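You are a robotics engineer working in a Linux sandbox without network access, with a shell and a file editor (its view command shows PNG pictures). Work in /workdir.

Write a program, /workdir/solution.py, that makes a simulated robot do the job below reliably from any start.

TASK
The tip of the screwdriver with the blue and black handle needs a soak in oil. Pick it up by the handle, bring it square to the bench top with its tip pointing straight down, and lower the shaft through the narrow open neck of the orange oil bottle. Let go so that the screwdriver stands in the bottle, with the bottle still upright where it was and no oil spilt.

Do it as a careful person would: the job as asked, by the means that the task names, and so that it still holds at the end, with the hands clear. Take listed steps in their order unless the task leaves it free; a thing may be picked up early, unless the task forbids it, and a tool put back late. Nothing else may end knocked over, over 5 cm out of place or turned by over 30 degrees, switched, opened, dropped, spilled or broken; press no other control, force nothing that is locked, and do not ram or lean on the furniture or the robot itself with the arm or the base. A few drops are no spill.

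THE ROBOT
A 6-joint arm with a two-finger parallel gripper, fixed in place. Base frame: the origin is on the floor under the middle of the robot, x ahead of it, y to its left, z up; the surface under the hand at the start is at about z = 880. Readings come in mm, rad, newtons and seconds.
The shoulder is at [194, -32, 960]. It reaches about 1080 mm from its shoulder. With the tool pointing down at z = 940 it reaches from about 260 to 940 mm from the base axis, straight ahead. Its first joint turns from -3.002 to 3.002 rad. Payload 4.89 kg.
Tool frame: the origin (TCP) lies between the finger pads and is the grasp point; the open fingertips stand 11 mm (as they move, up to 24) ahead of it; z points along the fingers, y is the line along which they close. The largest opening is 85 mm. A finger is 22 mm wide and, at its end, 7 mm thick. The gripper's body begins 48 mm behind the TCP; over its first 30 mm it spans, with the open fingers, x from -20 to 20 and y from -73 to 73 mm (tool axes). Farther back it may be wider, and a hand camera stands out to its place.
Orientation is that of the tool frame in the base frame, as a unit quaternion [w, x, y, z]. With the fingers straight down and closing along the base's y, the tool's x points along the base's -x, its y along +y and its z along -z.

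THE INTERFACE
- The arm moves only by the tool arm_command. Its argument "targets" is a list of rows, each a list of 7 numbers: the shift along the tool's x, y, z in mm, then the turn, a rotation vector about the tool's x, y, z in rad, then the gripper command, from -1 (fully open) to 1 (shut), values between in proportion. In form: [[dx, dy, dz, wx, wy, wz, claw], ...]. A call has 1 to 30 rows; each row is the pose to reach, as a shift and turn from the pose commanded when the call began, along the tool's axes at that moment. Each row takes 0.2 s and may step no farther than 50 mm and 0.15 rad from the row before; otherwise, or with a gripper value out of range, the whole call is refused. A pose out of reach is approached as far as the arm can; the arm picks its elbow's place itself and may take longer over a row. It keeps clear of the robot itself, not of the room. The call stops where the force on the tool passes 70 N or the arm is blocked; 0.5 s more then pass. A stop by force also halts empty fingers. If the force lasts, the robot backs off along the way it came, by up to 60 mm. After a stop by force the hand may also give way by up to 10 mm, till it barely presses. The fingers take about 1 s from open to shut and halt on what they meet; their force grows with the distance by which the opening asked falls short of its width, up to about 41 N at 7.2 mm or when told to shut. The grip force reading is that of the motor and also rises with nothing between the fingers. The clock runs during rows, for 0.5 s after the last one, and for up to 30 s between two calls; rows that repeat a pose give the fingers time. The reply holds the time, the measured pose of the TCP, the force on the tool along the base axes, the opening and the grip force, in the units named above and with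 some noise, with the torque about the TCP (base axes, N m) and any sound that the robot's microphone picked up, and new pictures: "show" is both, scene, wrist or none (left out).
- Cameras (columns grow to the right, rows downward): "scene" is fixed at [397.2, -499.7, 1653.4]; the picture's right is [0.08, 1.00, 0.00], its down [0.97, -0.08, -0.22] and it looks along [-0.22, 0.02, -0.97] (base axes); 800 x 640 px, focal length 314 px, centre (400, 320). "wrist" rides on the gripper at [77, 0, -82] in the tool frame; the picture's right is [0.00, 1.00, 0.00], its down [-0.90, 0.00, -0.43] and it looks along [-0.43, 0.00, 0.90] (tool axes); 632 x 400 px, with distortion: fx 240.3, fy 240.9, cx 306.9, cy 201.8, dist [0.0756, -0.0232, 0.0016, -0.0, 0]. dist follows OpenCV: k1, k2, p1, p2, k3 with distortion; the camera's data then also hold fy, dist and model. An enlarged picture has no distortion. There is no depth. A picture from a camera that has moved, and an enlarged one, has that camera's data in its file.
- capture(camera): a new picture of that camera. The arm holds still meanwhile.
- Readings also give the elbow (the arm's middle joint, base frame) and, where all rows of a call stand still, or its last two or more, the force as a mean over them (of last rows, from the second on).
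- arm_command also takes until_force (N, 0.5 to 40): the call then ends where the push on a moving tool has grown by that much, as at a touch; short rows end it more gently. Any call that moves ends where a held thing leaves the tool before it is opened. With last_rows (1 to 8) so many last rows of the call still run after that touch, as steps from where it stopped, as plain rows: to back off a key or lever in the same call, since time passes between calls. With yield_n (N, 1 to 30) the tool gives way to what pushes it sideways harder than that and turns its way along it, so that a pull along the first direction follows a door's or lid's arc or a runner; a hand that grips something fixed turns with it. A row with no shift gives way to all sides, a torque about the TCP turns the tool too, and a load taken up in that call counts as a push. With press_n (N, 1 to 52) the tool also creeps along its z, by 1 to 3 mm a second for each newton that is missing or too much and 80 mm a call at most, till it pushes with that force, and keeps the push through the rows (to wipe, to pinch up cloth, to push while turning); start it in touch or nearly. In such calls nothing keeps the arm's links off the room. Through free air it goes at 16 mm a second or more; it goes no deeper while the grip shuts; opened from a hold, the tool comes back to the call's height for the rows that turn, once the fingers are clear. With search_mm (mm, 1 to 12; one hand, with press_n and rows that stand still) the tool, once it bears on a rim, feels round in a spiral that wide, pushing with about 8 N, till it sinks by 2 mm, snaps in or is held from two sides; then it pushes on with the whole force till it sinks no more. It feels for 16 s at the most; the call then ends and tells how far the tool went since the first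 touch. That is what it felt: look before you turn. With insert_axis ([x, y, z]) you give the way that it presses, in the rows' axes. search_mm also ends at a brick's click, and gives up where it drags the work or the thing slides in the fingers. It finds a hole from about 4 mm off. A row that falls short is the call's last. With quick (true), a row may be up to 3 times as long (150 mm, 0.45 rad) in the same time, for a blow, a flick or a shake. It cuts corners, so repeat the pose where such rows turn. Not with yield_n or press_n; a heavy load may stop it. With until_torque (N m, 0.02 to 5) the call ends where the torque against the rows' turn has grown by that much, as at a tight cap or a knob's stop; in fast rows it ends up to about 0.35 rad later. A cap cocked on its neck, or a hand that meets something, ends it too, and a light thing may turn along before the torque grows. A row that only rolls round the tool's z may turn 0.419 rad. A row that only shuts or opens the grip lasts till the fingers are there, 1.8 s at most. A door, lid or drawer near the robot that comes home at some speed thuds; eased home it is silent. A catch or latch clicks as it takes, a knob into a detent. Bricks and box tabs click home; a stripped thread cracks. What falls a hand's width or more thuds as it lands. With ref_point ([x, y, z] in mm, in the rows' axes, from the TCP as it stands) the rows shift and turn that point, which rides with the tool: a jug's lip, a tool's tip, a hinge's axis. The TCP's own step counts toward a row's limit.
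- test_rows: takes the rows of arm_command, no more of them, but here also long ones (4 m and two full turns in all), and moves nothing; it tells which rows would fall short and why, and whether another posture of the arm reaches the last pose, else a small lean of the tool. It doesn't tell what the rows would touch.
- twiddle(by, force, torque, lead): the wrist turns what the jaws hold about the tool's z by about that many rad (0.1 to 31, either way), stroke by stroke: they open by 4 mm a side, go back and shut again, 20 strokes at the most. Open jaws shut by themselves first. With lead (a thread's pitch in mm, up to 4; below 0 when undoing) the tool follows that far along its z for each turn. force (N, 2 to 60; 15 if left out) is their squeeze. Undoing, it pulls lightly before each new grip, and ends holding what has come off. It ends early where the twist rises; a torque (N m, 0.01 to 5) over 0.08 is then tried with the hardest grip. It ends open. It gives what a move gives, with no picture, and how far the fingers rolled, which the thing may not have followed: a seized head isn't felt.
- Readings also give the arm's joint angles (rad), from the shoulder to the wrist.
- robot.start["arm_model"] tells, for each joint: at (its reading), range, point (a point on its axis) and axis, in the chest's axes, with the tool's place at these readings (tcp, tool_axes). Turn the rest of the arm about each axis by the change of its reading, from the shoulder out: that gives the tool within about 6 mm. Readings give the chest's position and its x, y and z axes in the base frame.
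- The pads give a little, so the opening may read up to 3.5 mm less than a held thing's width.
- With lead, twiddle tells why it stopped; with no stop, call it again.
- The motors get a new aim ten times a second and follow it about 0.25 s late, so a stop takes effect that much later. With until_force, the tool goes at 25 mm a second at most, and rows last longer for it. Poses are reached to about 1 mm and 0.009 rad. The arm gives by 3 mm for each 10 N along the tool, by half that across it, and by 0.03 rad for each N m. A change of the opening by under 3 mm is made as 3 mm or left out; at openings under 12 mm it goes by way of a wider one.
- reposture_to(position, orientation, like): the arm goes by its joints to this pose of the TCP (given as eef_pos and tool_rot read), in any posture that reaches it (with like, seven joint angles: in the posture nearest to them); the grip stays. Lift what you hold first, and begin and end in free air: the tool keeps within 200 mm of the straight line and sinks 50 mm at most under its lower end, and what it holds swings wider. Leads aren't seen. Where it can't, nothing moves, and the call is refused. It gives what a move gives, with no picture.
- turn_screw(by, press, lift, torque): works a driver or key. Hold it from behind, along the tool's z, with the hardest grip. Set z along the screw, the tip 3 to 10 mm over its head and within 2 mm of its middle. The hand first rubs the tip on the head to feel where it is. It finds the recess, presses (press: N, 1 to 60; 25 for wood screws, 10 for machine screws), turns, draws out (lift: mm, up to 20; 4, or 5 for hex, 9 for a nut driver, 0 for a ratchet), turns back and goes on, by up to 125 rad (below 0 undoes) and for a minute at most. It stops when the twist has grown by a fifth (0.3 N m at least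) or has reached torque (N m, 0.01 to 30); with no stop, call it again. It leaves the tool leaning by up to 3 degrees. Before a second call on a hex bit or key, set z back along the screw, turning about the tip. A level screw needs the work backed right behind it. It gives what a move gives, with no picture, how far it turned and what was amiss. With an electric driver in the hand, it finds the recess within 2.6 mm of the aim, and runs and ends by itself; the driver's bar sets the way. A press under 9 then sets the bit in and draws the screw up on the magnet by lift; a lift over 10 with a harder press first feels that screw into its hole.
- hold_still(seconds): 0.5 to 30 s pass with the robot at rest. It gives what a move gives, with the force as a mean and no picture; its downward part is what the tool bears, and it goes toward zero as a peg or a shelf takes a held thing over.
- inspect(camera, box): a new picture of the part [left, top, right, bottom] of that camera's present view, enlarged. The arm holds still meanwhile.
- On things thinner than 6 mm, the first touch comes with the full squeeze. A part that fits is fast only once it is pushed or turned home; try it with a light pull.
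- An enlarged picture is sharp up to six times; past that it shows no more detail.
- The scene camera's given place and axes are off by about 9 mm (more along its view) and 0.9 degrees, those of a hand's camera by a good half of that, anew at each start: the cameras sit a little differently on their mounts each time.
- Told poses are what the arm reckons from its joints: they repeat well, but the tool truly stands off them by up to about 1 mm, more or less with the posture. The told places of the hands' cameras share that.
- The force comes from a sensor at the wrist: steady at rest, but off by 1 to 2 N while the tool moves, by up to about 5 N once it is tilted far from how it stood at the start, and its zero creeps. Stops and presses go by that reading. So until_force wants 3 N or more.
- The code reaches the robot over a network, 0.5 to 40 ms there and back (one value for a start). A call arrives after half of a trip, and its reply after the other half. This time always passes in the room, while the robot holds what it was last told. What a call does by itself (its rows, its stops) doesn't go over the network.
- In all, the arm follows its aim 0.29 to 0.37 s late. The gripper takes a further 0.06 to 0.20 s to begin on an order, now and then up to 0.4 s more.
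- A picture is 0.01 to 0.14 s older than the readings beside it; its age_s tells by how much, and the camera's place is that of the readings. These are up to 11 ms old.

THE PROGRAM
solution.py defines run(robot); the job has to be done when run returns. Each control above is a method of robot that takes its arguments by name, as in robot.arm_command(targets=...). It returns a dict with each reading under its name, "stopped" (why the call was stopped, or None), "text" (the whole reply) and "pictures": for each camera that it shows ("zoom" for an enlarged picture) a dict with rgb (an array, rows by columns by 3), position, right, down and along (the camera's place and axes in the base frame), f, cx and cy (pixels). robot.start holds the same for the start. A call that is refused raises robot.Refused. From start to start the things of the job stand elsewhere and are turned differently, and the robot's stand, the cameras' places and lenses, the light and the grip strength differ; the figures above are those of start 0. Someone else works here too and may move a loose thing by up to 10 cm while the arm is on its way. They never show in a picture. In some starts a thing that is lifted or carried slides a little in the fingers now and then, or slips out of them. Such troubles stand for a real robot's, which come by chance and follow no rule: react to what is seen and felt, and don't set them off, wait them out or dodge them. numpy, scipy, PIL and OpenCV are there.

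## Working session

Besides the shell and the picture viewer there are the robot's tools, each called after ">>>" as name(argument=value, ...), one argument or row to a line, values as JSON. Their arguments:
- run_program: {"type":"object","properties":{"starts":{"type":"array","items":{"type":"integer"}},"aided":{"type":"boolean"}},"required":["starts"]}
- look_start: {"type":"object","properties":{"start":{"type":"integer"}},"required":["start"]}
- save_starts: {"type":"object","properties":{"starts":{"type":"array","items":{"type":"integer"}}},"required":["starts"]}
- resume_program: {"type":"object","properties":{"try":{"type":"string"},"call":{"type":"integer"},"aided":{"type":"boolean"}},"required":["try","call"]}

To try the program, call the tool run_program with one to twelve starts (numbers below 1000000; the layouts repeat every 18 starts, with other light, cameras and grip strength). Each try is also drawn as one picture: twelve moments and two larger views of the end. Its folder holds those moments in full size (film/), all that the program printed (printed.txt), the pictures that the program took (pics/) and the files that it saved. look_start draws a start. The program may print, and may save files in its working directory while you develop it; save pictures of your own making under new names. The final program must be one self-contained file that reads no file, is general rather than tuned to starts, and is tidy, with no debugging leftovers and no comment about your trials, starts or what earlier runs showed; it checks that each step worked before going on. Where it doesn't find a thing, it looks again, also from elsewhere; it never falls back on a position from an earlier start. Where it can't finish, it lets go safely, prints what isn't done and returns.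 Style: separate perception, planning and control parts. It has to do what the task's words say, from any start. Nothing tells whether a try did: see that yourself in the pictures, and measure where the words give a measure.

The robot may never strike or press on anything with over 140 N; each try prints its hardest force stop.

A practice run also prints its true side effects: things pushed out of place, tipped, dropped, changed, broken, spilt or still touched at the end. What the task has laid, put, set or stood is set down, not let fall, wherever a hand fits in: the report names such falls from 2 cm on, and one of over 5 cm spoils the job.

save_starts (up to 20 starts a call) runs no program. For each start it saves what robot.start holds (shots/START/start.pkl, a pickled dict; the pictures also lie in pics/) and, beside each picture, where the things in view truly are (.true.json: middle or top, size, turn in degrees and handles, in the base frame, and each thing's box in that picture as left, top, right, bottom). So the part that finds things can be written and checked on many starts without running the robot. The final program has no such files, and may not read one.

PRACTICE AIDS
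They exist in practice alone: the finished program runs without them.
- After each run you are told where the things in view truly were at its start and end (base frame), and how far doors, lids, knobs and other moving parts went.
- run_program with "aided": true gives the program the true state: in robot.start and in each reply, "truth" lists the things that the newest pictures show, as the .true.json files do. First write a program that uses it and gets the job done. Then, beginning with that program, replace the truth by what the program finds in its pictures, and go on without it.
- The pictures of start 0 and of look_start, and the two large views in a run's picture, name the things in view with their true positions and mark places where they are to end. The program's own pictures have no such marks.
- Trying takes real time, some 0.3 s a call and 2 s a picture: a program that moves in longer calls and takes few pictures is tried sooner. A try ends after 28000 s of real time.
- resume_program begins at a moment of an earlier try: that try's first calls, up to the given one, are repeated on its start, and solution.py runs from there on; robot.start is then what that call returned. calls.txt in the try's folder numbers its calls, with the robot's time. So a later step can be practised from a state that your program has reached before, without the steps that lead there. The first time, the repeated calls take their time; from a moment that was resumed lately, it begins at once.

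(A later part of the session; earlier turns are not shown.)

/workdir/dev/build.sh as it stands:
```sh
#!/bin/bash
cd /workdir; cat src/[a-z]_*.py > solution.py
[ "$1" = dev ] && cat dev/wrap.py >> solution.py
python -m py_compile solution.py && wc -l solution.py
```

```bash
cd /workdir && cat src/b_vision.py
```

```text
# ======================================================================================
# Perception: cameras and outline fitting
# ======================================================================================

WOOD_TINT = np.array([0.22, 0.3])        # log red/green, log green/blue
WOOD_LIGHT = 4.8                         # log brightness
PALM_EDGE = (12.0, 0.0, -50.5)           # where the gripper's body bounds its camera's view
BLUE, DARK, ORANGE, SHINY = range(4)     # what tells the inside of an edge from its outside


def wood_tint(red, yellow, light):
    """The tint of the bench's wood, which is the warmest of the large, dull-coloured areas."""
    dull = (abs(red - WOOD_TINT[0]) < 0.15) & (abs(yellow - WOOD_TINT[1]) < 0.2) & (light > 4.2)
    if dull.mean() < 0.04:
        return WOOD_TINT
    tints = np.stack([red[dull], yellow[dull]], axis=1)[::7]
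    warmth = tints.sum(axis=1)
    middle = np.percentile(warmth, 85)
    for _ in range(3):
        alike = abs(warmth - middle) < 0.07
        middle = np.median(warmth[alike])
    return np.median(tints[alike], axis=0)


class View:
    """One picture with its camera, as maps of log colour ratios and log brightness.

    The bench's wood serves as a grey card against the camera's colour cast and exposure.
    """

    def __init__(self, picture, shift=np.zeros(3), twist=np.zeros(3), tint=None):
        self.place = np.asarray(picture["position"], float) + shift
        self.axes = unit(np.array([picture[k] for k in ("right", "down", "along")])) @ turn(twist).T
        self.focal = np.array([picture["f"], picture.get("fy", picture["f"])])
        self.centre = np.array([picture["cx"], picture["cy"]]) - 0.5
        self.distortion = np.asarray(picture.get("dist", np.zeros(5)), float)
        self.size = np.array(picture["rgb"].shape[1::-1])
        logs = np.log(cv2.GaussianBlur(picture["rgb"].astype(np.float32), (0, 0), 0.7) + 6)
        red, yellow = logs[..., 0] - logs[..., 1], logs[..., 1] - logs[..., 2]
        self.light = logs.mean(axis=2)
        self.tint = wood_tint(red, yellow, self.light) if tint is None else tint
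        cast = (self.tint - WOOD_TINT).astype(np.float32)
        self.red, self.yellow = red - cast[0], yellow - cast[1]
        self.warm = self.red + self.yellow
        wood = (abs(self.warm - WOOD_TINT.sum()) < 0.1) & (self.light > 4.2)
        if wood.mean() > 0.04:
            self.light += np.float32(WOOD_LIGHT - np.median(self.light[wood]))

    def depth(self, points):
        return (points - self.place) @ self.axes[2]

    def project(self, points):
        local = (points - self.place) @ self.axes.T
        flat = local[..., :2] / np.maximum(local[..., 2:], 1.0)
        k1, k2, p1, p2 = self.distortion[:4]
        x, y = flat[..., 0], flat[..., 1]
        r2 = np.minimum(x * x + y * y, 3.0)
        gain = 1 + k1 * r2 + k2 * r2 * r2
        bent = np.stack([x * gain + 2 * p1 * x * y + p2 * (r2 + 2 * x * x),
                         y * gain + p1 * (r2 + 2 * y * y) + 2 * p2 * x * y], axis=-1)
        return bent * self.focal + self.centre

    def shows(self, points, border=0):
        pixels = self.project(points)
        within = (pixels >= border) & (pixels <= self.size - 1 - border)
        return within.all(axis=-1) & (self.depth(points) > 10)

    def rays(self, pixels):
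        bent = (pixels - self.centre) / self.focal
        flat = cv2.undistortPoints(bent[:, None], np.eye(3), self.distortion)[:, 0]
        return flat @ self.axes[:2] + self.axes[2]

    def point_at_height(self, pixel, z):
        """Where the pixel's ray comes down to the height z, or None if it doesn't."""
        ray = self.rays(pixel[None])[0]
        if ray[2] > -0.05:
            return None
        return self.place + ray * (z - self.place[2]) / ray[2]

    def read(self, image, pixels):
        return ndimage.map_coordinates(image, [pixels[..., 1], pixels[..., 0]],
                                       output=np.float32, order=1, mode="nearest")

    def box_around(self, points, margin):
        """A box for `inspect` round the points, of this picture's proportions."""
        pixels = self.project(points)
        low, high = pixels.min(axis=0) - margin, pixels.max(axis=0) + margin
        extent = self.size * np.clip(((high - low) / self.size).max(), 1 / 6, 1.0)
        corner = np.clip((low + high - extent) / 2, 0, self.size - extent)
        return [int(v) for v in (*corner, *(corner + extent))]

    def edge_image(self, kind):
        """An image that is higher on the inner side of an edge of that kind."""
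        if kind == BLUE:
            return np.clip(-self.warm, -0.45, 0.5)
        if kind == ORANGE:
            return np.clip(self.yellow, 0.1, 1.0)
        return -self.light


def over_palm(points, eye):
    """How far points stand out of the shadow of the gripper's body, all in the tool frame."""
    slope = (PALM_EDGE[2] - eye[2]) / (eye[0] - PALM_EDGE[0])
    return points[..., 2] - eye[2] - slope * (eye[0] - points[..., 0])


class HandView(View):
    """A picture of the hand camera, whose place is off by `error` (shift and turn, tool axes)."""

    def __init__(self, picture, tool, error=np.zeros(6), tint=None):
        super().__init__(picture, tool.axes @ error[:3], tool.axes @ error[3:], tint)
        self.tool, self.eye = tool, tool.to_tool(self.place)

    def shows(self, points, border=0):
        return super().shows(points, border) & (over_palm(self.tool.to_tool(points), self.eye) > 4)

    def finger_mask(self):
        """The part of the picture that the open hand may cover."""
        mask = np.zeros(self.size[::-1], np.uint8)
        boxes = [((-16, 16), (side * 24, side * 58), (-45, 24)) for side in (-1, 1)]
        boxes += [((-22, 22), (-90, 90), (-60, -42))]
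        boxes += [((-22, 22), (side * 40, side * 95), (-60, -15)) for side in (-1, 1)]
        for box in boxes:
            corners = self.project(self.tool.to_base(np.array(list(itertools.product(*box)), float)))
            cv2.fillConvexPoly(mask, cv2.convexHull(corners.astype(np.int32)), 1)
        return mask > 0

    def wood_mask(self):
        """Pixels that show bare bench, lit or shaded."""
        red, yellow, light = (cv2.GaussianBlur(m, (0, 0), 1) for m in (self.red, self.yellow, self.light))
        shade = np.clip(WOOD_LIGHT - light, 0, 1)
        wood = ((red > 0.13 - 0.15 * shade) & (red < 0.34) & (yellow > 0.19 - 0.06 * shade)
                & (yellow < 0.48) & (light > 3.8))
        return cv2.medianBlur(wood.astype(np.uint8), 5).astype(bool) & ~self.finger_mask()


@dataclass
class Edges:
    """Points on a thing's outline, with outward normals across the line of sight."""
    points: np.ndarray
    normals: np.ndarray
    kinds: np.ndarray
    spreads: np.ndarray      # how far the real shape may stray from the model

    def __getitem__(self, index):
        return Edges(*(part[index] for part in vars(self).values()))

    def __add__(self, other):
        return Edges(*map(np.concatenate, zip(vars(self).values(), vars(other).values())))


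def make_edges(points, normals, kind, spread):
    count = len(points)
    return Edges(points, normals, np.broadcast_to(kind, count), np.broadcast_to(spread, count))


class Lathe:
    """The outline that a shape of revolution shows to a camera."""

    def __init__(self, profile):
        corners = np.array(profile, float)
        self.along, self.radius = corners.T
        length = np.r_[0, np.cumsum(np.linalg.norm(np.diff(corners, axis=0), axis=1))]
        steps = np.arange(0, length[-1], 0.25)
        curve = np.stack([np.interp(steps, length, c) for c in corners.T], axis=1)
        self.curve = ndimage.gaussian_filter1d(curve, 3, axis=0, mode="nearest")
        tangent = unit(np.gradient(self.curve, axis=0))
        self.normal = np.stack([-tangent[:, 1], tangent[:, 0]], axis=1)

    def radius_at(self, along):
        return np.interp(along, self.along, self.radius, left=0, right=0)

    @staticmethod
    def spokes(rod, eye, angles):
        """Unit vectors across the axis; angle 0 faces the eye."""
        side = unit(np.cross(rod.axis, eye - rod.origin))
        return np.outer(np.cos(angles), np.cross(side, rod.axis)) + np.outer(np.sin(angles), side)

    def hides(self, rod, eye, points):
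        """Whether the shape stands between the eye and each point."""
        probes = points[:, None] + unit(eye - points)[:, None] * np.arange(2, 122, 3.0)[:, None]
        along = (probes - rod.origin) @ rod.axis
        off_axis = np.linalg.norm(probes - rod.at(along), axis=-1)
        return (off_axis < self.radius_at(along) - 0.3).any(axis=1)

    def silhouette(self, rod, eye):
        """Visible points where the line of sight grazes: points, normals, places along."""
        eye_along = (eye - rod.origin) @ rod.axis
        eye_off = np.linalg.norm(eye - rod.at(eye_along)) + 1e-6
        along, radius = self.curve.T
        facing = (self.normal[:, 1] * radius + self.normal[:, 0] * (along - eye_along)) / eye_off
        cosine = facing / np.maximum(self.normal[:, 1], 1e-6)
        # Walk the grazing line in even steps, whether it runs along the axis or round it.
        angle = np.arccos(np.clip(cosine, -1, 1))
        step = np.hypot(np.diff(angle) * radius[1:], 0.25 * (np.abs(cosine[1:]) < 1))
        walked = np.r_[0, np.cumsum(step + 1e-9)]
        marks = np.arange(0.5, walked[-1], 1.5)
        angle, along, radius, n_along, n_out = (
            np.tile(np.interp(marks, walked, v), 2) for v in (angle, along, radius, *self.normal.T))
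        spokes = self.spokes(rod, eye, angle * np.repeat([1, -1], len(marks)))
        points = rod.at(along) + radius[:, None] * spokes
        normals = n_along[:, None] * rod.axis + n_out[:, None] * spokes
        seen = ~self.hides(rod, eye, points)
        return points[seen], normals[seen], along[seen]

    def ring(self, rod, eye, along, radius, outward):
        """A circle round the axis; `outward` is (along the axis, away from it)."""
        spokes = self.spokes(rod, eye, np.arange(0, 2 * np.pi, 1.5 / radius))
        points = rod.at(along) + radius * spokes
        normals = unit(np.cross(np.cross(rod.axis, spokes), points - eye))
        sense = np.sum(normals * (outward[0] * rod.axis + outward[1] * spokes), axis=1)
        return points, normals * np.sign(sense)[:, None], spokes


DRIVER = Lathe(DRIVER_PROFILE)
BOTTLE = Lathe(BOTTLE_PROFILE)


def driver_edges(rod, eye):
    points, normals, along = DRIVER.silhouette(rod, eye)
    stretch = np.searchsorted([*BLACK_GRIP, HANDLE_LENGTH, BLACK_TIP], along)
    kinds = np.array([BLUE, DARK, BLUE, SHINY, DARK])[stretch]
    edges = make_edges(points, normals, kinds, np.array([0.9, 0.9, 0.4, 0.8, 0.3])[stretch])
    for place, sense in zip(BLACK_GRIP, (1, -1)):
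        radius = DRIVER.radius_at(place)
        points, normals, spokes = DRIVER.ring(rod, eye, place, radius, (sense, 0))
        seen = (np.sum(spokes * unit(eye - points), axis=1) > 0.2) & ~DRIVER.hides(rod, eye, points)
        edges += make_edges(points[seen], normals[seen], BLUE, 1.2)
    return edges


def bottle_edges(rod, eye):
    """The body's silhouette, and the dark opening that both ends of the neck leave free."""
    points, normals, along = BOTTLE.silhouette(rod, eye)
    clear = ~BOTTLE.hides(rod, 2 * points.mean(axis=0) - eye, points + 1.5 * normals)
    edges = make_edges(points, normals, ORANGE, 0.6)[clear | (along < NECK_BOTTOM - 8)]
    for place, other in ((BOTTLE_HEIGHT, NECK_BOTTOM), (NECK_BOTTOM, BOTTLE_HEIGHT)):
        points, normals, _ = BOTTLE.ring(rod, eye, place, MOUTH_RADIUS, (0, 1))
        rays = points - eye
        crossing = points + rays * ((other - place) / (rays @ rod.axis))[:, None]
        free = np.linalg.norm(crossing - rod.at(other), axis=1) < MOUTH_RADIUS
        edges += make_edges(points[free], -normals[free], ORANGE, 0.4)
    return edges


def find_edges(view, edges, reach):
    """Search `reach` mm to both sides of each outline point for the picture's own edge.

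    Returns the offsets in mm along the normals, and how distinct each edge is (0 to 1).
    """
    pixels = view.project(edges.points)
    across = unit(edges.normals @ view.axes[:2].T)
    per_mm = np.sum((view.project(edges.points + 0.1 * edges.normals) - pixels) * across, axis=1) * 10
    offsets = np.linspace(-reach, reach, 25)
    gap = np.maximum(1.0, per_mm * reach / 12)[:, None, None] * across[:, None]
    line = pixels[:, None] + (offsets * per_mm[:, None])[..., None] * across[:, None]
    sideways = (0.5 * per_mm[:, None] * across[:, ::-1] * [1, -1])[:, None]
    drop = np.zeros(line.shape[:2])
    for kind in np.unique(edges.kinds):
        rows, image = edges.kinds == kind, view.edge_image(kind)
        for side in (-1, 0, 1):
            spots = (line + side * sideways)[rows]
            drop[rows] += view.read(image, spots - gap[rows]) - view.read(image, spots + gap[rows])
        if kind == SHINY:
            drop[rows] = np.abs(drop[rows])
    drop /= 3
    best = np.argmax((drop * (1 - 0.4 * (offsets / reach) ** 2))[:, 1:-1], axis=1) + 1
    before, peak, after = (drop[np.arange(len(best)), best + k] for k in (-1, 0, 1))
    refine = np.clip((after - before) / (2 * np.maximum(2 * peak - before - after, 1e-6)), -1, 1)
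    return offsets[best] + refine * reach / 12, np.clip((peak - 0.04) / 0.12, 0, 1)


def fit_outline(view, outline, rod, pivot, freedom, reaches, frame=np.eye(3)):
    """Move `rod` until its outline lies on the picture's edges.

    `freedom` holds the likely shifts along and turns about the axes of `frame`, the turns
    being about the rod's point `pivot`. Returns the rod and the share of its outline that
    the picture bears out.
    """
    motion, start, support = np.zeros(6), rod, 0.0
    centre = start.at(pivot)
    for reach in reaches:
        edges = outline(rod, view.place)
        edges = edges[view.shows(edges.points, border=2)]
        if len(edges.points) < 15:
            return rod, 0.0
        offsets, distinct = find_edges(view, edges, reach)
        spreads = np.hypot(edges.spreads, 0.4 * view.depth(edges.points) / view.focal[0])
        levers = np.cross(edges.points - rod.at(pivot), edges.normals)
        slopes = np.hstack([edges.normals @ frame, levers @ frame])
        stiffness = np.diag(8.0 / np.square(freedom))    # neighbouring points share their errors
        step = np.zeros(6)
        for scale in (reach / 2, reach / 4, reach / 6, 0):
            misses = offsets - slopes @ step
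            weights = distinct / (spreads ** 2 + scale ** 2)
            weights /= (1 + misses ** 2 / (4 * spreads ** 2 + scale ** 2)) ** 2
            step = np.linalg.solve((slopes.T * weights) @ slopes + stiffness,
                                   (slopes.T * weights) @ offsets - stiffness @ motion)
        motion += step
        axis = turn(frame @ motion[3:]) @ start.axis
        rod = Rod(centre + frame @ motion[:3] - pivot * axis, axis)
        matt = edges.kinds != SHINY
        support = np.mean((distinct * (np.abs(misses) < 2 * spreads))[matt]) if matt.any() else 0.0
    return rod, support
```

```bash
cd /workdir && cat src/c_find.py; bash dev/build.sh dev; ls runs | tail -3
```

```text
# ======================================================================================
# Perception: finding the screwdriver and the bottle
# ======================================================================================

# Likely shifts and turns for `fit_outline`
STANDING = (25, 25, 1, 0.002, 0.002, 0.002)
LYING = (12, 12, 1.5, 0.01, 0.01, 0.15)
HELD = (10, 3, 10, 0.02, 0.25, 0.04)


def ramp(values, low, high):
    return np.clip((values - low) / (high - low), 0, 1)


def blob_points(view, mask, least_area, z):
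    """The middles of the mask's patches, taken to lie at the height z, within reach."""
    _, _, stats, centres = cv2.connectedComponentsWithStats(mask.astype(np.uint8))
    points = [view.point_at_height(c, z) for c in centres[1:][stats[1:, -1] >= least_area]]
    return [p for p in points if p is not None and np.linalg.norm(p[:2]) < 1100]


def orange_map(view):
    hue = view.red / np.maximum(view.yellow, 0.05)
    return ramp(view.warm, 0.75, 0.95) * ramp(hue, 0.3, 0.38) * ramp(-hue, -1.3, -1.0)


def find_bottle(view):
    """The upright bottle and how sure that is (0 to 1), or (None, 0)."""
    orange, found = orange_map(view), (None, 0.0)
    for point in blob_points(view, orange > 0.5, 40, BENCH_Z + BOTTLE_HEIGHT / 2):
        guess = Rod(np.append(point[:2], BENCH_Z), UP)
        bottle, support = fit_outline(view, bottle_edges, guess, 0, STANDING, (20, 14, 8, 5, 4))
        outline, normals, along = BOTTLE.silhouette(bottle, view.place)
        outline, normals = (part[along < NECK_BOTTOM - 8] for part in (outline, normals))
        filled = view.read(orange, view.project(outline - 7 * normals)) * view.shows(outline)
        clear = 1 - view.read(orange, view.project(outline + 9 * normals))
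        sure = np.sqrt(support) * np.mean(filled * clear) if support else 0.0
        if sure > max(found[1], 0.45):
            found = (bottle, sure)
    return found


def handle_likeness(view, blue, butts, axes):
    """How much each of the given poses shows blue, black, blue with bench on both sides."""
    sides = unit(np.cross(axes, view.place - butts))
    tops = np.cross(sides, axes)

    def mean(image, places, across):
        along, across = (grid.ravel() for grid in np.meshgrid(places, across))
        height = np.sqrt(np.maximum(DRIVER.radius_at(along) ** 2 - across ** 2, 0))
        points = butts[:, None] + sum(
            v[:, None] * k[:, None] for v, k in ((axes, along), (sides, across), (tops, height)))
        return (view.read(image, view.project(points)) * view.shows(points)).mean(axis=1)

    grip, beside = np.arange(26.0, 70, 7), [-25.0, 25.0]
    contrast = mean(view.light, grip, beside) - mean(view.light, grip, [-6.0, 0.0, 6.0])
    return (mean(blue, [6.0, 10.0], [-6.0, 0.0, 6.0]) * mean(blue, [86.0, 91.0, 96.0], [-3.0, 3.0])
            * ramp(contrast, 0.0, 0.35) * (1 - mean(blue, grip, [0.0]))
            * (1 - mean(blue, [5.0, 50.0, 90.0, 120.0], beside)) ** 2)


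def find_driver(view):
    """The screwdriver lying on the bench and how sure that is (0 to 1), or (None, 0)."""
    blue = ramp(-view.warm, -0.15, 0.1) * ramp(-view.yellow, -0.05, 0.05)
    guesses = []
    for point in blob_points(view, blue > 0.6, 4, BENCH_Z + 22):
        for anchors in ([2, 7, 12], [84, 90, 96, 102]):       # the patch is the butt or the collar
            yaws, anchors = (g.ravel() for g in np.meshgrid(np.arange(0, 2 * np.pi, 0.06), anchors))
            rods = lying_driver(point, anchors, yaws)
            likeness = handle_likeness(view, blue, rods.origin, rods.axis)
            best = np.argmax(likeness)
            guesses.append((likeness[best], Rod(rods.origin[best], rods.axis[best])))
    found = (None, 0.0)
    for likeness, guess in sorted(guesses, key=lambda g: -g[0])[:6]:
        if likeness > 0.03:
            driver, support = fit_outline(view, driver_edges, guess, 50, LYING, (12, 9, 7, 5, 4, 3))
            likeness = handle_likeness(view, blue, driver.origin[None], driver.axis[None])[0]
            sure = support * np.sqrt(likeness)
            if sure > max(found[1], 0.5):
                found = (driver, sure)
    return found


def held_edges(rod, eye):
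    """The screwdriver's edges that neither the fingers nor reflections disturb."""
    edges = driver_edges(rod, eye)
    return edges[edges.kinds == BLUE]


def fit_held_driver(view, expected):
    """The screwdriver between the fingers, which may have slid from the expected pose."""
    tool = view.tool
    pivot = (tool.place - expected.origin) @ expected.axis
    found = (expected, 0.0)
    for swing in (0, 0.12, -0.12, 0.25, -0.25, 0.4, -0.4):
        axis = turn(swing * tool.axes[:, 1]) @ expected.axis
        guess = Rod(expected.at(pivot) - pivot * axis, axis)
        fit = fit_outline(view, held_edges, guess, pivot, HELD, (8, 6, 4, 3, 2, 2), tool.axes)
        found = max(found, fit, key=lambda f: f[1])
        if found[1] > 0.7:
            break
    return found


def fit_bottle_past_driver(view, driver, expected):
    """The bottle as it shows between the fingers, behind the held screwdriver."""
    def outline(rod, eye):
        edges = bottle_edges(rod, eye)
        return edges[~DRIVER.hides(driver, eye, edges.points)]

    return fit_outline(view, outline, expected, 0, STANDING, (14, 10, 7, 5, 3, 2, 2))


def fit_standing_driver(view, bottle):
    """The screwdriver standing in the bottle, leaning whichever way, and its support."""
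    def outline(rod, eye):
        edges = driver_edges(rod, eye)
        return edges[(edges.points - rod.origin) @ rod.axis < HANDLE_LENGTH]

    fits = []
    for lean in (np.zeros(3), *heading(np.arange(6) * np.pi / 3)):
        axis = unit(-UP - 0.13 * lean)
        tip = bottle.at(BOTTLE_FLOOR) - 3 * lean
        fits.append(fit_outline(view, outline, Rod(tip - DRIVER_LENGTH * axis, axis), HANDLE_LENGTH,
                                (5, 5, 3, 0.1, 0.1, 0.01), (12, 9, 6, 4, 3, 2)))
    return max(fits, key=lambda fit: fit[1])


def stands_in(view, bottle):
    """Whether the bottle shows upright at about that place, with the screwdriver in it."""
    driver, support = fit_standing_driver(view, bottle)
    seen, upright = fit_bottle_past_driver(view, driver, bottle)
    return support > 0.5 and upright > 0.4 and level_distance(seen.origin, bottle.origin) < 25


# ======================================================================================
# Perception: the hand camera itself, and what stands on the bench
# ======================================================================================

class HandCamera:
    """The hand camera's colour cast and its offset from its told place, learnt from the bench.

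    Marks of the grain seen in several pictures have to fall on the same spot of the top.
    """
    LIKELY = np.array([6, 6, 6, 0.01, 0.01, 0.01])

    def __init__(self):
        self.error = np.zeros(6)         # shift and turn, in tool axes
        self.tints, self.shots, self.pairs = [], [], []

    def view(self, picture, tool):
        return HandView(picture, tool, self.error, np.median(self.tints, axis=0))

    @staticmethod
    def on_bench(shot, marks, error):
        view, rays, _ = shot
        place = view.place + view.tool.axes @ error[:3]
        rays = rays[marks] @ turn(view.tool.axes @ error[3:]).T
        return place[:2] + rays[:, :2] * (BENCH_Z - place[2]) / np.minimum(rays[:, 2:], -0.05)

    def learn(self, picture, tool):
        view = HandView(picture, tool)
        self.tints.append(view.tint)
        grain = np.clip(128 + 500 * (view.light - cv2.GaussianBlur(view.light, (0, 0), 12)), 0, 255)
        on_wood = cv2.blur(view.wood_mask().astype(np.float32), (15, 15)) > 0.6
        marks, looks = cv2.SIFT_create(1500, contrastThreshold=0.02).detectAndCompute(
            grain.astype(np.uint8), on_wood.astype(np.uint8))
        if len(marks) < 20:
            return
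        shot = (view, view.rays(np.array([mark.pt for mark in marks]) - 0.25), looks)
        for earlier in self.shots:
            spots = [self.on_bench(s, slice(None), np.zeros(6)) for s in (shot, earlier)]
            near = (cdist(*spots) < 45).astype(np.uint8)
            matches = [(m[0].queryIdx, m[0].trainIdx)
                       for m in cv2.BFMatcher().knnMatch(looks, earlier[2], 2, mask=near)
                       if len(m) == 2 and m[0].distance < 0.7 * m[1].distance]
            if len(matches) >= 10:
                self.pairs.append((shot, earlier, *np.array(matches).T))
        self.shots.append(shot)
        if self.pairs:
            self.solve()

    def solve(self):
        def misses(error):
            gaps = [self.on_bench(a, i, error) - self.on_bench(b, j, error) for a, b, i, j in self.pairs]
            return np.concatenate([*(gap.ravel() for gap in gaps), 3 * error / self.LIKELY])

        error = np.zeros(6)
        for scale in (8, 3, 1.5):
            error = least_squares(misses, error, loss="cauchy", f_scale=scale, x_scale=self.LIKELY).x
        if np.all(np.abs(error) < 4 * self.LIKELY):
            self.error = error


class Sight:
    """What one hand camera picture tells about the bench."""

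    def __init__(self, view, driver, bottle):
        self.view = view
        self.unhidden = ~view.finger_mask()
        wood = view.wood_mask()
        self.lit_wood = wood & (view.light > 4.3) & (view.yellow > 0.2) & (view.red > 0.13)
        free = wood.astype(np.uint8)
        for shape, rod in ((DRIVER, driver), (BOTTLE, bottle)):
            if rod is not None:
                points, normals, _ = shape.silhouette(rod, view.place)
                corners = view.project(points + 6 * normals).astype(np.int32)
                cv2.fillConvexPoly(free, cv2.convexHull(corners), 1)
        # Pixels whose rays meet nothing but the bench, the screwdriver or the bottle
        self.free = (free > 0) & self.unhidden


class HeightMap:
    """How high things may stand over each spot of the bench, as far as pictures rule out.

    Rays that end on bare bench have crossed free air. What lies beyond the bench counts as
    a wall, but for the gap between the bench and the robot.
    """
    CELL, HALF, TALLEST, WALL = 8.0, 1280.0, 300.0, 2000.0
    OVERHANG, HIGHEST_OVERHANG = 130.0, 220.0

    def __init__(self, sights, column):
        """`column` is where the arm is mounted."""
        ticks = np.arange(-self.HALF, self.HALF, self.CELL)
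        self.spots = np.stack([*np.meshgrid(ticks, ticks, indexing="ij"),
                               np.full((len(ticks),) * 2, BENCH_Z)], axis=-1)
        seen, free, lit = self.votes(sights, self.spots, ("unhidden", "free", "lit_wood"))
        bare = ((lit > 0) & (2 * free > seen)).astype(np.uint8)
        bench = self.outline_of(cv2.morphologyEx(bare, cv2.MORPH_OPEN, self.disc(24)))
        self.inset = cv2.distanceTransform(bench, cv2.DIST_L2, 5) * self.CELL
        mount = level_distance(self.spots, column) < 130
        known = self.with_gap(bench, mount, column) & ~mount

        levels = np.arange(0, self.TALLEST + 1, 10, dtype=np.float32)
        blocked = self.votes(sights, self.spots[known][:, None] + np.outer(levels, UP), ["free"])[0] == 0
        blocked[:, -1] = False
        standing, hanging = np.zeros((2, *bench.shape), np.float32)
        standing[known] = levels[np.argmin(blocked, axis=1)] * bench[known]
        standing = ndimage.grey_opening(standing, 2)
        # Air that no ray has crossed may hold an overhanging part of a tall thing close by.
        things = ndimage.grey_opening(np.minimum(standing, self.HIGHEST_OVERHANG) * (seen > 0), 4)
        limit = cv2.dilate(things, self.disc(self.OVERHANG))
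        hanging[known] = ((levels + 10) * (blocked & (levels < limit[known][:, None]))).max(axis=1)
        self.height = np.where(known, np.maximum(standing, ndimage.grey_opening(hanging, 2)), self.WALL)
        self.widened = {}

    @staticmethod
    def votes(sights, points, masks):
        """For each of the named masks, in how many sights each point falls on it."""
        votes = np.zeros((len(masks), *points.shape[:-1]), int)
        for sight in sights:
            shown = sight.view.shows(points)
            columns, rows = np.rint(sight.view.project(points[shown])).astype(int).T
            for count, mask in zip(votes, masks):
                count[shown] += getattr(sight, mask)[rows, columns]
        return votes

    def disc(self, radius):
        return cv2.getStructuringElement(cv2.MORPH_ELLIPSE, (2 * round(radius / self.CELL) + 1,) * 2)

    @staticmethod
    def outline_of(bare):
        """The convex outline of the bare patches that are not stray ones, filled."""
        _, labels, stats, _ = cv2.connectedComponentsWithStats(bare)
        areas = np.append(0, stats[1:, -1])
        bench = np.zeros_like(bare)
        if areas.any():
            cells = cv2.findNonZero((areas > 0.15 * areas.max()).astype(np.uint8)[labels])
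            cv2.fillConvexPoly(bench, cv2.convexHull(cells), 1)
        return bench

    def with_gap(self, bench, mount, column):
        """The bench, a strip along its front, and the way from there to the arm's mount."""
        region = np.zeros_like(bench)
        if bench.any():
            spots = self.spots[bench > 0]
            front = np.argmin(level_distance(spots, column))
            strip = spots + 120 * heading(yaw_of(column - spots[front]))
            cells = np.stack(self.cells(np.vstack([spots, strip, self.spots[mount]]))[::-1], axis=1)
            cv2.fillConvexPoly(region, cv2.convexHull(cells.astype(np.int32)), 1)
        return region > 0

    def cells(self, points):
        index = np.rint((points[..., :2] + self.HALF) / self.CELL).astype(int)
        index = np.clip(index, 0, len(self.spots) - 1)
        return index[..., 0], index[..., 1]

    def top_within(self, points, radius):
        """The greatest height above the bench within that radius of each point."""
        if radius not in self.widened:
            self.widened[radius] = cv2.dilate(self.height, self.disc(radius))
        return self.widened[radius][self.cells(points)]

    def from_edge(self, points):
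        return self.inset[self.cells(points)]


1509 solution.py
017_start4
017_start6
017_start7
```

>>> run_program(
  starts=[2,4,8,16,15,0],
  aided=true,
)

```text
start 2: the program ran to its end; ended at 87 s after 77 calls; force stops 0; side effects: none; picture: runs/018_start2/film.png
truly, at the start (base frame, mm): cross screwdriver middle [373.0, -224.0, 895.0], turned 132.0 degrees; oil bottle middle [588.0, 69.0, 927.0], turned -72.0 degrees; 6 mm hex key middle [701.0, -3.0, 883.0], turned 125.0 degrees; nozzle cap middle [651.0, -268.0, 899.0], turned -45.0 degrees
truly, at the end (base frame, mm): cross screwdriver middle [576.0, 69.0, 986.0], turned 56.0 degrees; oil bottle middle [588.0, 69.0, 927.0], turned -72.0 degrees; 6 mm hex key middle [701.0, -3.0, 883.0], turned 125.0 degrees; 5 mm hex key middle [748.0, 36.0, 883.0], turned 125.0 degrees; nozzle cap middle [651.0, -268.0, 899.0], turned -45.0 degrees; 4 mm hex key middle [796.0, 75.0, 882.0], turned 125.0 degrees; bench grinder wheels middle [974.0, -82.0, 1005.0], turned to 0.0 degrees (shut 0.0, open 180.0); vice jaw middle [779.0, 310.0, 950.0], slid to -0.0 (shut 0.0, open 80.0); vice screw bar middle [726.0, 363.0, 926.0], turned to -0.0 degrees (shut 0.0, open 200.0)
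truly, parts that move: bench grinder wheels turns from 0 (shut) to 180 (open) degrees: 0 at the start, 0 to 0 on the way, 0 at the end; vice jaw slides from 0 (shut) to 80 (open) mm: -0 at the start, -0 to -0 on the way, -0 at the end; vice screw bar turns from 0 (shut) to 200 (open) degrees: -0 at the start, -0 to -0 on the way, -0 at the end
32 Starting over: the screwdriver slipped out of the fingers.
87 The screwdriver stands in the bottle.

start 4: the program ran to its end; ended at 53 s after 44 calls; force stops 0; side effects: none; picture: runs/018_start4/film.png
truly, at the start (base frame, mm): cross screwdriver middle [447.0, -352.0, 895.0], turned -176.0 degrees; oil bottle middle [483.0, -97.0, 927.0], turned -62.0 degrees
truly, at the end (base frame, mm): cross screwdriver middle [473.0, -98.0, 986.0], turned -55.0 degrees; oil bottle middle [483.0, -97.0, 927.0], turned -62.0 degrees; nozzle cap middle [615.0, -304.0, 899.0], turned -45.0 degrees; 6 mm hex key middle [654.0, -50.0, 883.0], turned 125.0 degrees; 5 mm hex key middle [701.0, -11.0, 883.0], turned 125.0 degrees; spares bin middle [557.0, -556.0, 942.0], turned -135.0 degrees; 4 mm hex key middle [749.0, 28.0, 882.0], turned 125.0 degrees; oil can middle [769.0, -400.0, 973.0], turned -105.0 degrees
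truly, parts that move: bench grinder wheels turns from 0 (shut) to 180 (open) degrees: 0 at the start, 0 to 0 on the way, 0 at the end; bench grinder switch turns from -7 (shut) to 7 (open) degrees: -7 at the start, -7 to -7 on the way, -7 at the end
53 The screwdriver stands in the bottle.

start 8: the program ran to its end; ended at 60 s after 45 calls; force stops 0; side effects: none; picture: runs/018_start8/film.png
truly, at the start (base frame, mm): cross screwdriver middle [304.0, -385.0, 895.0], turned 26.0 degrees; oil bottle middle [734.0, -155.0, 927.0], turned 134.0 degrees; nozzle cap middle [651.0, -268.0, 899.0], turned -45.0 degrees; spares bin middle [592.0, -521.0, 942.0], turned -135.0 degrees; 6 mm hex key middle [685.0, -19.0, 883.0], turned 125.0 degrees; oil can middle [804.0, -365.0, 973.0], turned -105.0 degrees
truly, at the end (base frame, mm): cross screwdriver middle [729.0, -148.0, 986.0], turned -106.0 degrees; oil bottle middle [734.0, -155.0, 927.0], turned 134.0 degrees; nozzle cap middle [651.0, -268.0, 899.0], turned -45.0 degrees; 6 mm hex key middle [685.0, -19.0, 883.0], turned 125.0 degrees; 5 mm hex key middle [732.0, 20.0, 883.0], turned 125.0 degrees; oil can middle [804.0, -365.0, 973.0], turned -105.0 degrees; 4 mm hex key middle [780.0, 59.0, 882.0], turned 125.0 degrees; bench grinder wheels middle [974.0, -82.0, 1005.0], turned to 0.0 degrees (shut 0.0, open 180.0); bench grinder switch middle [920.0, -29.0, 908.0], turned to -7.0 degrees (shut -7.0, open 7.0); bench grinder plug middle [925.0, -401.0, 1080.0], turned -135.0 degrees; bench grinder cord middle [944.0, -322.0, 919.0]; spares bin middle [592.0, -521.0, 942.0], turned -135.0 degrees
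truly, parts that move: bench grinder wheels turns from 0 (shut) to 180 (open) degrees: 0 at the start, 0 to 0 on the way, 0 at the end; bench grinder switch turns from -7 (shut) to 7 (open) degrees: -7 at the start, -7 to -7 on the way, -7 at the end
60 The screwdriver stands in the bottle.

start 16: the program ran to its end; ended at 52 s after 42 calls; force stops 0; side effects: none; picture: runs/018_start16/film.png
truly, at the start (base frame, mm): cross screwdriver middle [43.0, -629.0, 895.0], turned -81.0 degrees; oil bottle middle [481.0, -365.0, 927.0], turned 22.0 degrees; spares bin middle [627.0, -556.0, 942.0], turned -135.0 degrees; 6 mm hex key middle [592.0, -183.0, 883.0], turned 125.0 degrees; nozzle cap middle [686.0, -304.0, 899.0], turned -45.0 degrees; 5 mm hex key middle [639.0, -144.0, 883.0], turned 125.0 degrees
truly, at the end (base frame, mm): cross screwdriver middle [472.0, -363.0, 986.0], turned -66.0 degrees; oil bottle middle [481.0, -365.0, 927.0], turned 22.0 degrees; spares bin middle [627.0, -556.0, 942.0], turned -135.0 degrees; tape measure middle [514.0, -726.0, 913.0], turned -125.0 degrees; nozzle cap middle [686.0, -304.0, 899.0], turned -45.0 degrees; safety goggles middle [260.0, -726.0, 917.0], turned -135.0 degrees; 6 mm hex key middle [592.0, -183.0, 883.0], turned 125.0 degrees; 5 mm hex key middle [639.0, -144.0, 883.0], turned 125.0 degrees; oil can middle [840.0, -400.0, 973.0], turned -105.0 degrees
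52 The screwdriver stands in the bottle.

start 15: the program ran to its end; ended at 126 s after 120 calls; force stops 0; side effects: none; picture: runs/018_start15/film.png
truly, at the start (base frame, mm): cross screwdriver middle [195.0, -428.0, 895.0], turned -30.0 degrees; oil bottle middle [443.0, -273.0, 927.0], turned 118.0 degrees; safety goggles middle [189.0, -726.0, 917.0], turned -135.0 degrees
truly, at the end (base frame, mm): cross screwdriver middle [437.0, -267.0, 986.0], turned 5.0 degrees; oil bottle middle [443.0, -273.0, 927.0], turned 118.0 degrees; nozzle cap middle [615.0, -304.0, 899.0], turned -45.0 degrees; spares bin middle [557.0, -556.0, 942.0], turned -135.0 degrees; oil can middle [769.0, -400.0, 973.0], turned -105.0 degrees; tape measure middle [443.0, -726.0, 913.0], turned -125.0 degrees; safety goggles middle [189.0, -726.0, 917.0], turned -135.0 degrees
33 Starting over: the screwdriver slipped out of the fingers.
70 Starting over: the screwdriver slipped out of the fingers.
126 The screwdriver stands in the bottle.

start 0: the program ran to its end; ended at 50 s after 44 calls; force stops 0; side effects: none; picture: runs/018_start0/film.png
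truly, at the start (base frame, mm): cross screwdriver middle [328.0, -517.0, 895.0], turned 119.0 degrees; oil bottle middle [507.0, -299.0, 927.0], turned 129.0 degrees; safety goggles middle [224.0, -691.0, 917.0], turned -135.0 degrees
truly, at the end (base frame, mm): cross screwdriver middle [497.0, -297.0, 986.0], turned -74.0 degrees; oil bottle middle [507.0, -299.0, 927.0], turned 129.0 degrees; spares bin middle [592.0, -521.0, 942.0], turned -135.0 degrees; nozzle cap middle [651.0, -268.0, 899.0], turned -45.0 degrees; 6 mm hex key middle [600.0, -145.0, 883.0], turned 125.0 degrees; tape measure middle [479.0, -690.0, 913.0], turned -125.0 degrees; 5 mm hex key middle [647.0, -105.0, 883.0], turned 125.0 degrees; oil can middle [804.0, -365.0, 973.0], turned -105.0 degrees; safety goggles middle [224.0, -691.0, 917.0], turned -135.0 degrees; 4 mm hex key middle [695.0, -67.0, 882.0], turned 125.0 degrees
50 The screwdriver stands in the bottle.
```

```bash
cd /workdir && cut -c1-220 runs/018_start15/notes.txt | head -150
```

```text
survey
   #5 t=2.2 rows=5 [143.8, -411.7, 1309.9] open 85.1 F [0.2, 0.7, -0.2]  
   #9 t=3.7 rows=4 [292.7, -349.9, 1310.1] open 85.1 F [-0.5, 0.8, -0.2]  
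   #13 t=5.2 rows=4 [401.3, -263.8, 1310.3] open 85.1 F [-0.2, 0.7, -0.2]  
 take_in mount [-4.8  1.9  9.5] [-0.1  0.2  0.2] driver (array([ 142.6, -398.1,  894.7]), -31) ([[146.0, -400.0, 895.0]], -30.0, 0) bottle [ 445.4 -273.2  879.6] [443.0, -273.0, 927.0]
   #18 t=9.5 rows=10 [575.8, -365.6, 1310.7] open 85.1 F [0.0, 0.1, -0.3]  
   #22 t=11.2 rows=5 [386.1, -468.3, 1310.1] open 85.1 F [-0.3, -0.3, 0.3]  
   #26 t=13.2 rows=6 [175.3, -554.3, 1310.1] open 85.1 F [-0.7, -0.9, 0.2]  
 take_in mount [-5.7  1.1 10.1] [-0.1  0.3  0.1] driver (array([ 143.5, -398.1,  894.6]), -30) ([[146.0, -400.0, 895.0]], -30.0, 0) bottle [ 444.4 -271.4  879. ] [443.0, -273.0, 927.0]
approach
   test_rows would fall short: ro (row 20: the arm would meet the robot's body; short by 130.0 mm and 0.
   test_rows would fall short: ro (row 20: the arm would meet the robot's body; short by 130.0 mm and 0.
 pick (12, 62, 10, False, True) 0.04s
   #32 t=17.2 rows=1 [175.4, -554.3, 1310.1] open 62.5 F [-0.2, -0.3, -0.1]  
   #34 t=22.4 rows=23 [144.1, -397.1, 1036.6] open 62.5 F [0.3, -0.5, 0.2]  
 take_in mount [-5.7  1.1 10.1] [-0.1  0.3  0.1] driver (array([ 144. , -398. ,  894.3]), -33) ([[146.0, -400.0, 895.0]], -30.0, 0) bottle [ 447.2 -271.2  878.8] [443.0, -273.0, 927.0]
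   test_rows would fall short: ro (row 20: the arm would meet the robot's body; short by 37.0 mm and 0.0
   test_rows would fall short: ro (row 20: the arm would meet the robot's body; short by 37.0 mm and 0.0
   test_rows would fall short: ro (row 15: the arm would meet the robot's body; short by 0.0 mm and 0.05
   test_rows would fall short: ro (row 19: the arm would meet the robot's body; short by 13.0 mm and 0.0
 pick (12, 62, 10, False, True) 0.13s
grasp
   #42 t=24.9 rows=4 [144.9, -397.9, 945.9] open 62.5 F [-0.3, -0.8, -0.1]  
   #44 t=28.5 rows=16 [144.1, -399.0, 900.3] open 62.5 F [-0.2, -0.5, 0.4] stopped in row 15: the force on the tool changed by as much as was ask 
   #45 t=29.3 rows=1 [144.6, -397.6, 905.3] open 62.5 F [0.0, -0.6, -0.6]  
   #47 t=30.9 rows=2 [144.6, -397.7, 905.4] open 33.7 F [-0.2, -0.8, -0.3]  
  routes_to_bottle 8 (array([ 144.6, -397.7,  936.7,   -0.6,    0.2]), array([ 438.8, -281.1, 1155.8,    4.2,   -1.3]), 'zmax', np.float64(1156.0)) 0.02s
   #50 t=32.9 rows=17 [303.4, -481.8, 1014.4] open 0.0 F [0.5, 0.4, -0.9] stopped in row 7: the held thing left the tool; the commanded pose is  
PRINT Starting over: the screwdriver slipped out of the fingers.
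clear_hand
   #51 t=34.9 rows=7 [302.9, -482.1, 1310.5] open 0.0 F [-0.1, 0.8, -0.2]  
   #52 t=36.9 rows=1 [302.5, -481.8, 1310.1] open 85.1 F [0.3, 1.1, -0.2]  
survey
   #57 t=39.1 rows=6 [212.6, -423.6, 1310.1] open 85.1 F [-0.1, -0.2, 0.0]  
   #61 t=40.6 rows=4 [311.4, -336.3, 1310.0] open 85.1 F [0.0, 0.7, -0.7]  
   #65 t=42.0 rows=4 [409.1, -248.0, 1310.0] open 85.1 F [0.0, 0.0, -0.1]  
 take_in mount [-5.7  1.1 10.1] [-0.1  0.3  0.1] driver (array([ 226.2, -462.3,  894.6]), -52) ([[227.0, -463.0, 897.0]], -54.0, 65) bottle [ 444.8 -273.8  879.7] [443.0, -273.0, 927.0]
   #70 t=46.6 rows=11 [574.9, -365.9, 1311.0] open 85.1 F [-0.1, 0.6, -0.3]  
   #74 t=48.2 rows=5 [431.9, -497.8, 1310.1] open 85.1 F [0.0, -0.5, -0.1]  
   #78 t=49.9 rows=5 [280.6, -612.7, 1311.8] open 85.1 F [-0.3, -0.3, -0.3]  
 take_in mount [-5.7  1.1 10.1] [-0.1  0.3  0.1] driver (array([ 226.2, -462.3,  894.6]), -52) ([[227.0, -463.0, 897.0]], -54.0, 65) bottle [ 444.7 -271.2  879. ] [443.0, -273.0, 927.0]
approach
 pick (15, 62, 10, False, True) 0.04s
   #82 t=54.5 rows=1 [280.9, -612.7, 1311.7] open 62.5 F [0.0, -0.7, -0.1]  
   #84 t=58.9 rows=19 [226.3, -463.0, 1036.2] open 62.5 F [-0.1, -0.5, 0.0]  
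 take_in mount [-5.7  1.1 10.1] [-0.1  0.3  0.1] driver (array([ 226.1, -460.7,  895.4]), -53) ([[227.0, -463.0, 897.0]], -54.0, 65) bottle None [443.0, -273.0, 927.0]
 pick (15, 62, 10, False, True) 0.04s
grasp
   #88 t=61.5 rows=4 [226.3, -461.5, 946.2] open 62.5 F [-0.3, -0.5, 0.3]  
   #90 t=65.0 rows=16 [226.1, -460.8, 900.3] open 62.5 F [-0.2, -0.2, 0.4] stopped in row 15: the force on the tool changed by as much as was ask 
   #91 t=65.8 rows=1 [227.1, -460.4, 905.8] open 62.5 F [-0.5, -0.4, -0.3]  
   #93 t=67.7 rows=2 [227.3, -460.5, 905.8] open 33.7 F [0.2, -0.6, 0.3]  
  routes_to_bottle 10 (array([ 227.3, -460.5,  935.8,   -0.9,    0.3]), array([ 440.7, -280.8, 1155.5,    4.3,   -1.2]), 'zmax', np.float64(1156.0)) 0.03s
   #96 t=69.7 rows=15 [365.5, -432.9, 1028.1] open 0.0 F [0.2, 1.3, -0.3] stopped in row 7: the held thing left the tool; the commanded pose is  
PRINT Starting over: the screwdriver slipped out of the fingers.
clear_hand
   #97 t=71.8 rows=7 [365.7, -432.7, 1309.7] open 0.0 F [0.7, 1.1, -0.7]  
   #98 t=73.8 rows=1 [365.7, -432.3, 1309.9] open 85.1 F [1.1, 1.1, 0.0]  
survey
   #103 t=76.5 rows=8 [253.6, -407.7, 1310.0] open 85.1 F [0.2, 0.2, 0.2]  
   #107 t=77.9 rows=4 [336.9, -321.2, 1310.1] open 85.1 F [0.4, 0.6, -0.3]  
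   #111 t=79.3 rows=4 [422.2, -238.5, 1309.6] open 85.1 F [0.2, 0.8, -0.5]  
 take_in mount [-5.7  1.1 10.1] [-0.1  0.3  0.1] driver (array([ 283.5, -431.6,  894.3]), -63) ([[285.0, -434.0, 895.0]], -64.0, 173) bottle [ 444.1 -274.3  879.5] [443.0, -273.0, 927.0]
   #116 t=84.2 rows=11 [591.5, -350.2, 1310.7] open 85.1 F [0.5, 0.2, -0.4]  
   #120 t=85.7 rows=4 [467.9, -474.3, 1309.0] open 85.1 F [0.5, -0.3, 0.0]  
   #124 t=88.0 rows=4 [339.8, -587.8, 1310.9] open 85.1 F [-0.1, -0.2, -0.2]  
 take_in mount [-5.7  1.1 10.1] [-0.1  0.3  0.1] driver (array([ 283.5, -431.6,  894.3]), -63) ([[285.0, -434.0, 895.0]], -64.0, 173) bottle [ 445.  -271.3  879.1] [443.0, -273.0, 927.0]
approach
 pick (15, 62, 10, False, True) 0.03s
   #128 t=93.9 rows=1 [339.0, -588.2, 1310.6] open 62.5 F [0.3, -0.4, -0.4]  
   #130 t=97.9 rows=17 [284.9, -431.6, 1036.5] open 62.5 F [0.0, -0.5, -0.1]  
 take_in mount [-5.7  1.1 10.1] [-0.1  0.3  0.1] driver (array([ 284. , -431.5,  894.8]), -63) ([[285.0, -434.0, 895.0]], -64.0, 173) bottle None [443.0, -273.0, 927.0]
 pick (15, 62, 10, False, True) 0.05s
grasp
   #134 t=100.6 rows=4 [283.8, -432.6, 945.5] open 62.5 F [-0.2, -0.5, 0.2]  
   #136 t=104.1 rows=16 [284.6, -431.7, 900.6] open 62.5 F [-0.1, -0.1, 0.9] stopped in row 15: the force on the tool changed by as much as was ask 
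   #137 t=104.9 rows=1 [284.3, -431.6, 905.8] open 62.5 F [-0.7, -0.2, 0.0]  
   #139 t=106.8 rows=2 [284.3, -431.6, 905.8] open 33.1 F [-0.9, -0.7, -0.1]  
  routes_to_bottle 9 (array([ 284.3, -431.6,  936.5,   -1.1,    0.3]), array([ 439.5, -280.9, 1156. ,    4.2,   -1.2]), 'zmax', np.float64(1156.0)) 0.03s
   #142 t=110.2 rows=14 [439.3, -280.9, 1156.1] open 33.1 F [2.0, 0.7, -1.1]  
insert
     fit_held_driver 0.81
     fit_bottle_past_driver 0.78
 sight True held [ 4.6 -0.9 10.7] [18.6 -0.8] (array([ 0.4,  0.5, 11. ]), 87) tip-mouth [-0.9  2.7 24.6] tilt 0.9 bottle [ 443.3 -271.8  880. ] [443.0, -273.0, 927.0] 0.09s
lower_in
   #145 t=116.0 rows=30 [438.2, -282.0, 1046.0] open 33.1 F [2.0, 1.0, 0.7] stopped in row 26: the force on the tool changed by as much as was ask 
  lower_in True
let_go
   #146 t=117.4 rows=4 [430.1, -277.5, 1046.7] open 33.1 F [1.8, 1.5, -0.4]  
   #147 t=119.0 rows=1 [430.2, -277.4, 1046.6] open 38.3 F [2.1, 1.2, 0.3]  
   #148 t=120.2 rows=1 [430.2, -277.4, 1046.6] open 46.4 F [2.2, 1.5, 0.1]  
   #149 t=121.3 rows=1 [430.2, -277.4, 1046.6] open 58.3 F [1.8, 1.1, 0.0]  
   #150 t=122.7 rows=1 [430.2, -277.4, 1046.6] open 85.1 F [2.2, 1.3, 0.3]  
   #151 t=124.9 rows=8 [385.3, -349.8, 1075.2] open 85.1 F [1.4, 1.5, 0.2]  
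     fit_standing_driver 0.91
     fit_bottle_past_driver 0.73
PRINT The screwdriver stands in the bottle.
```

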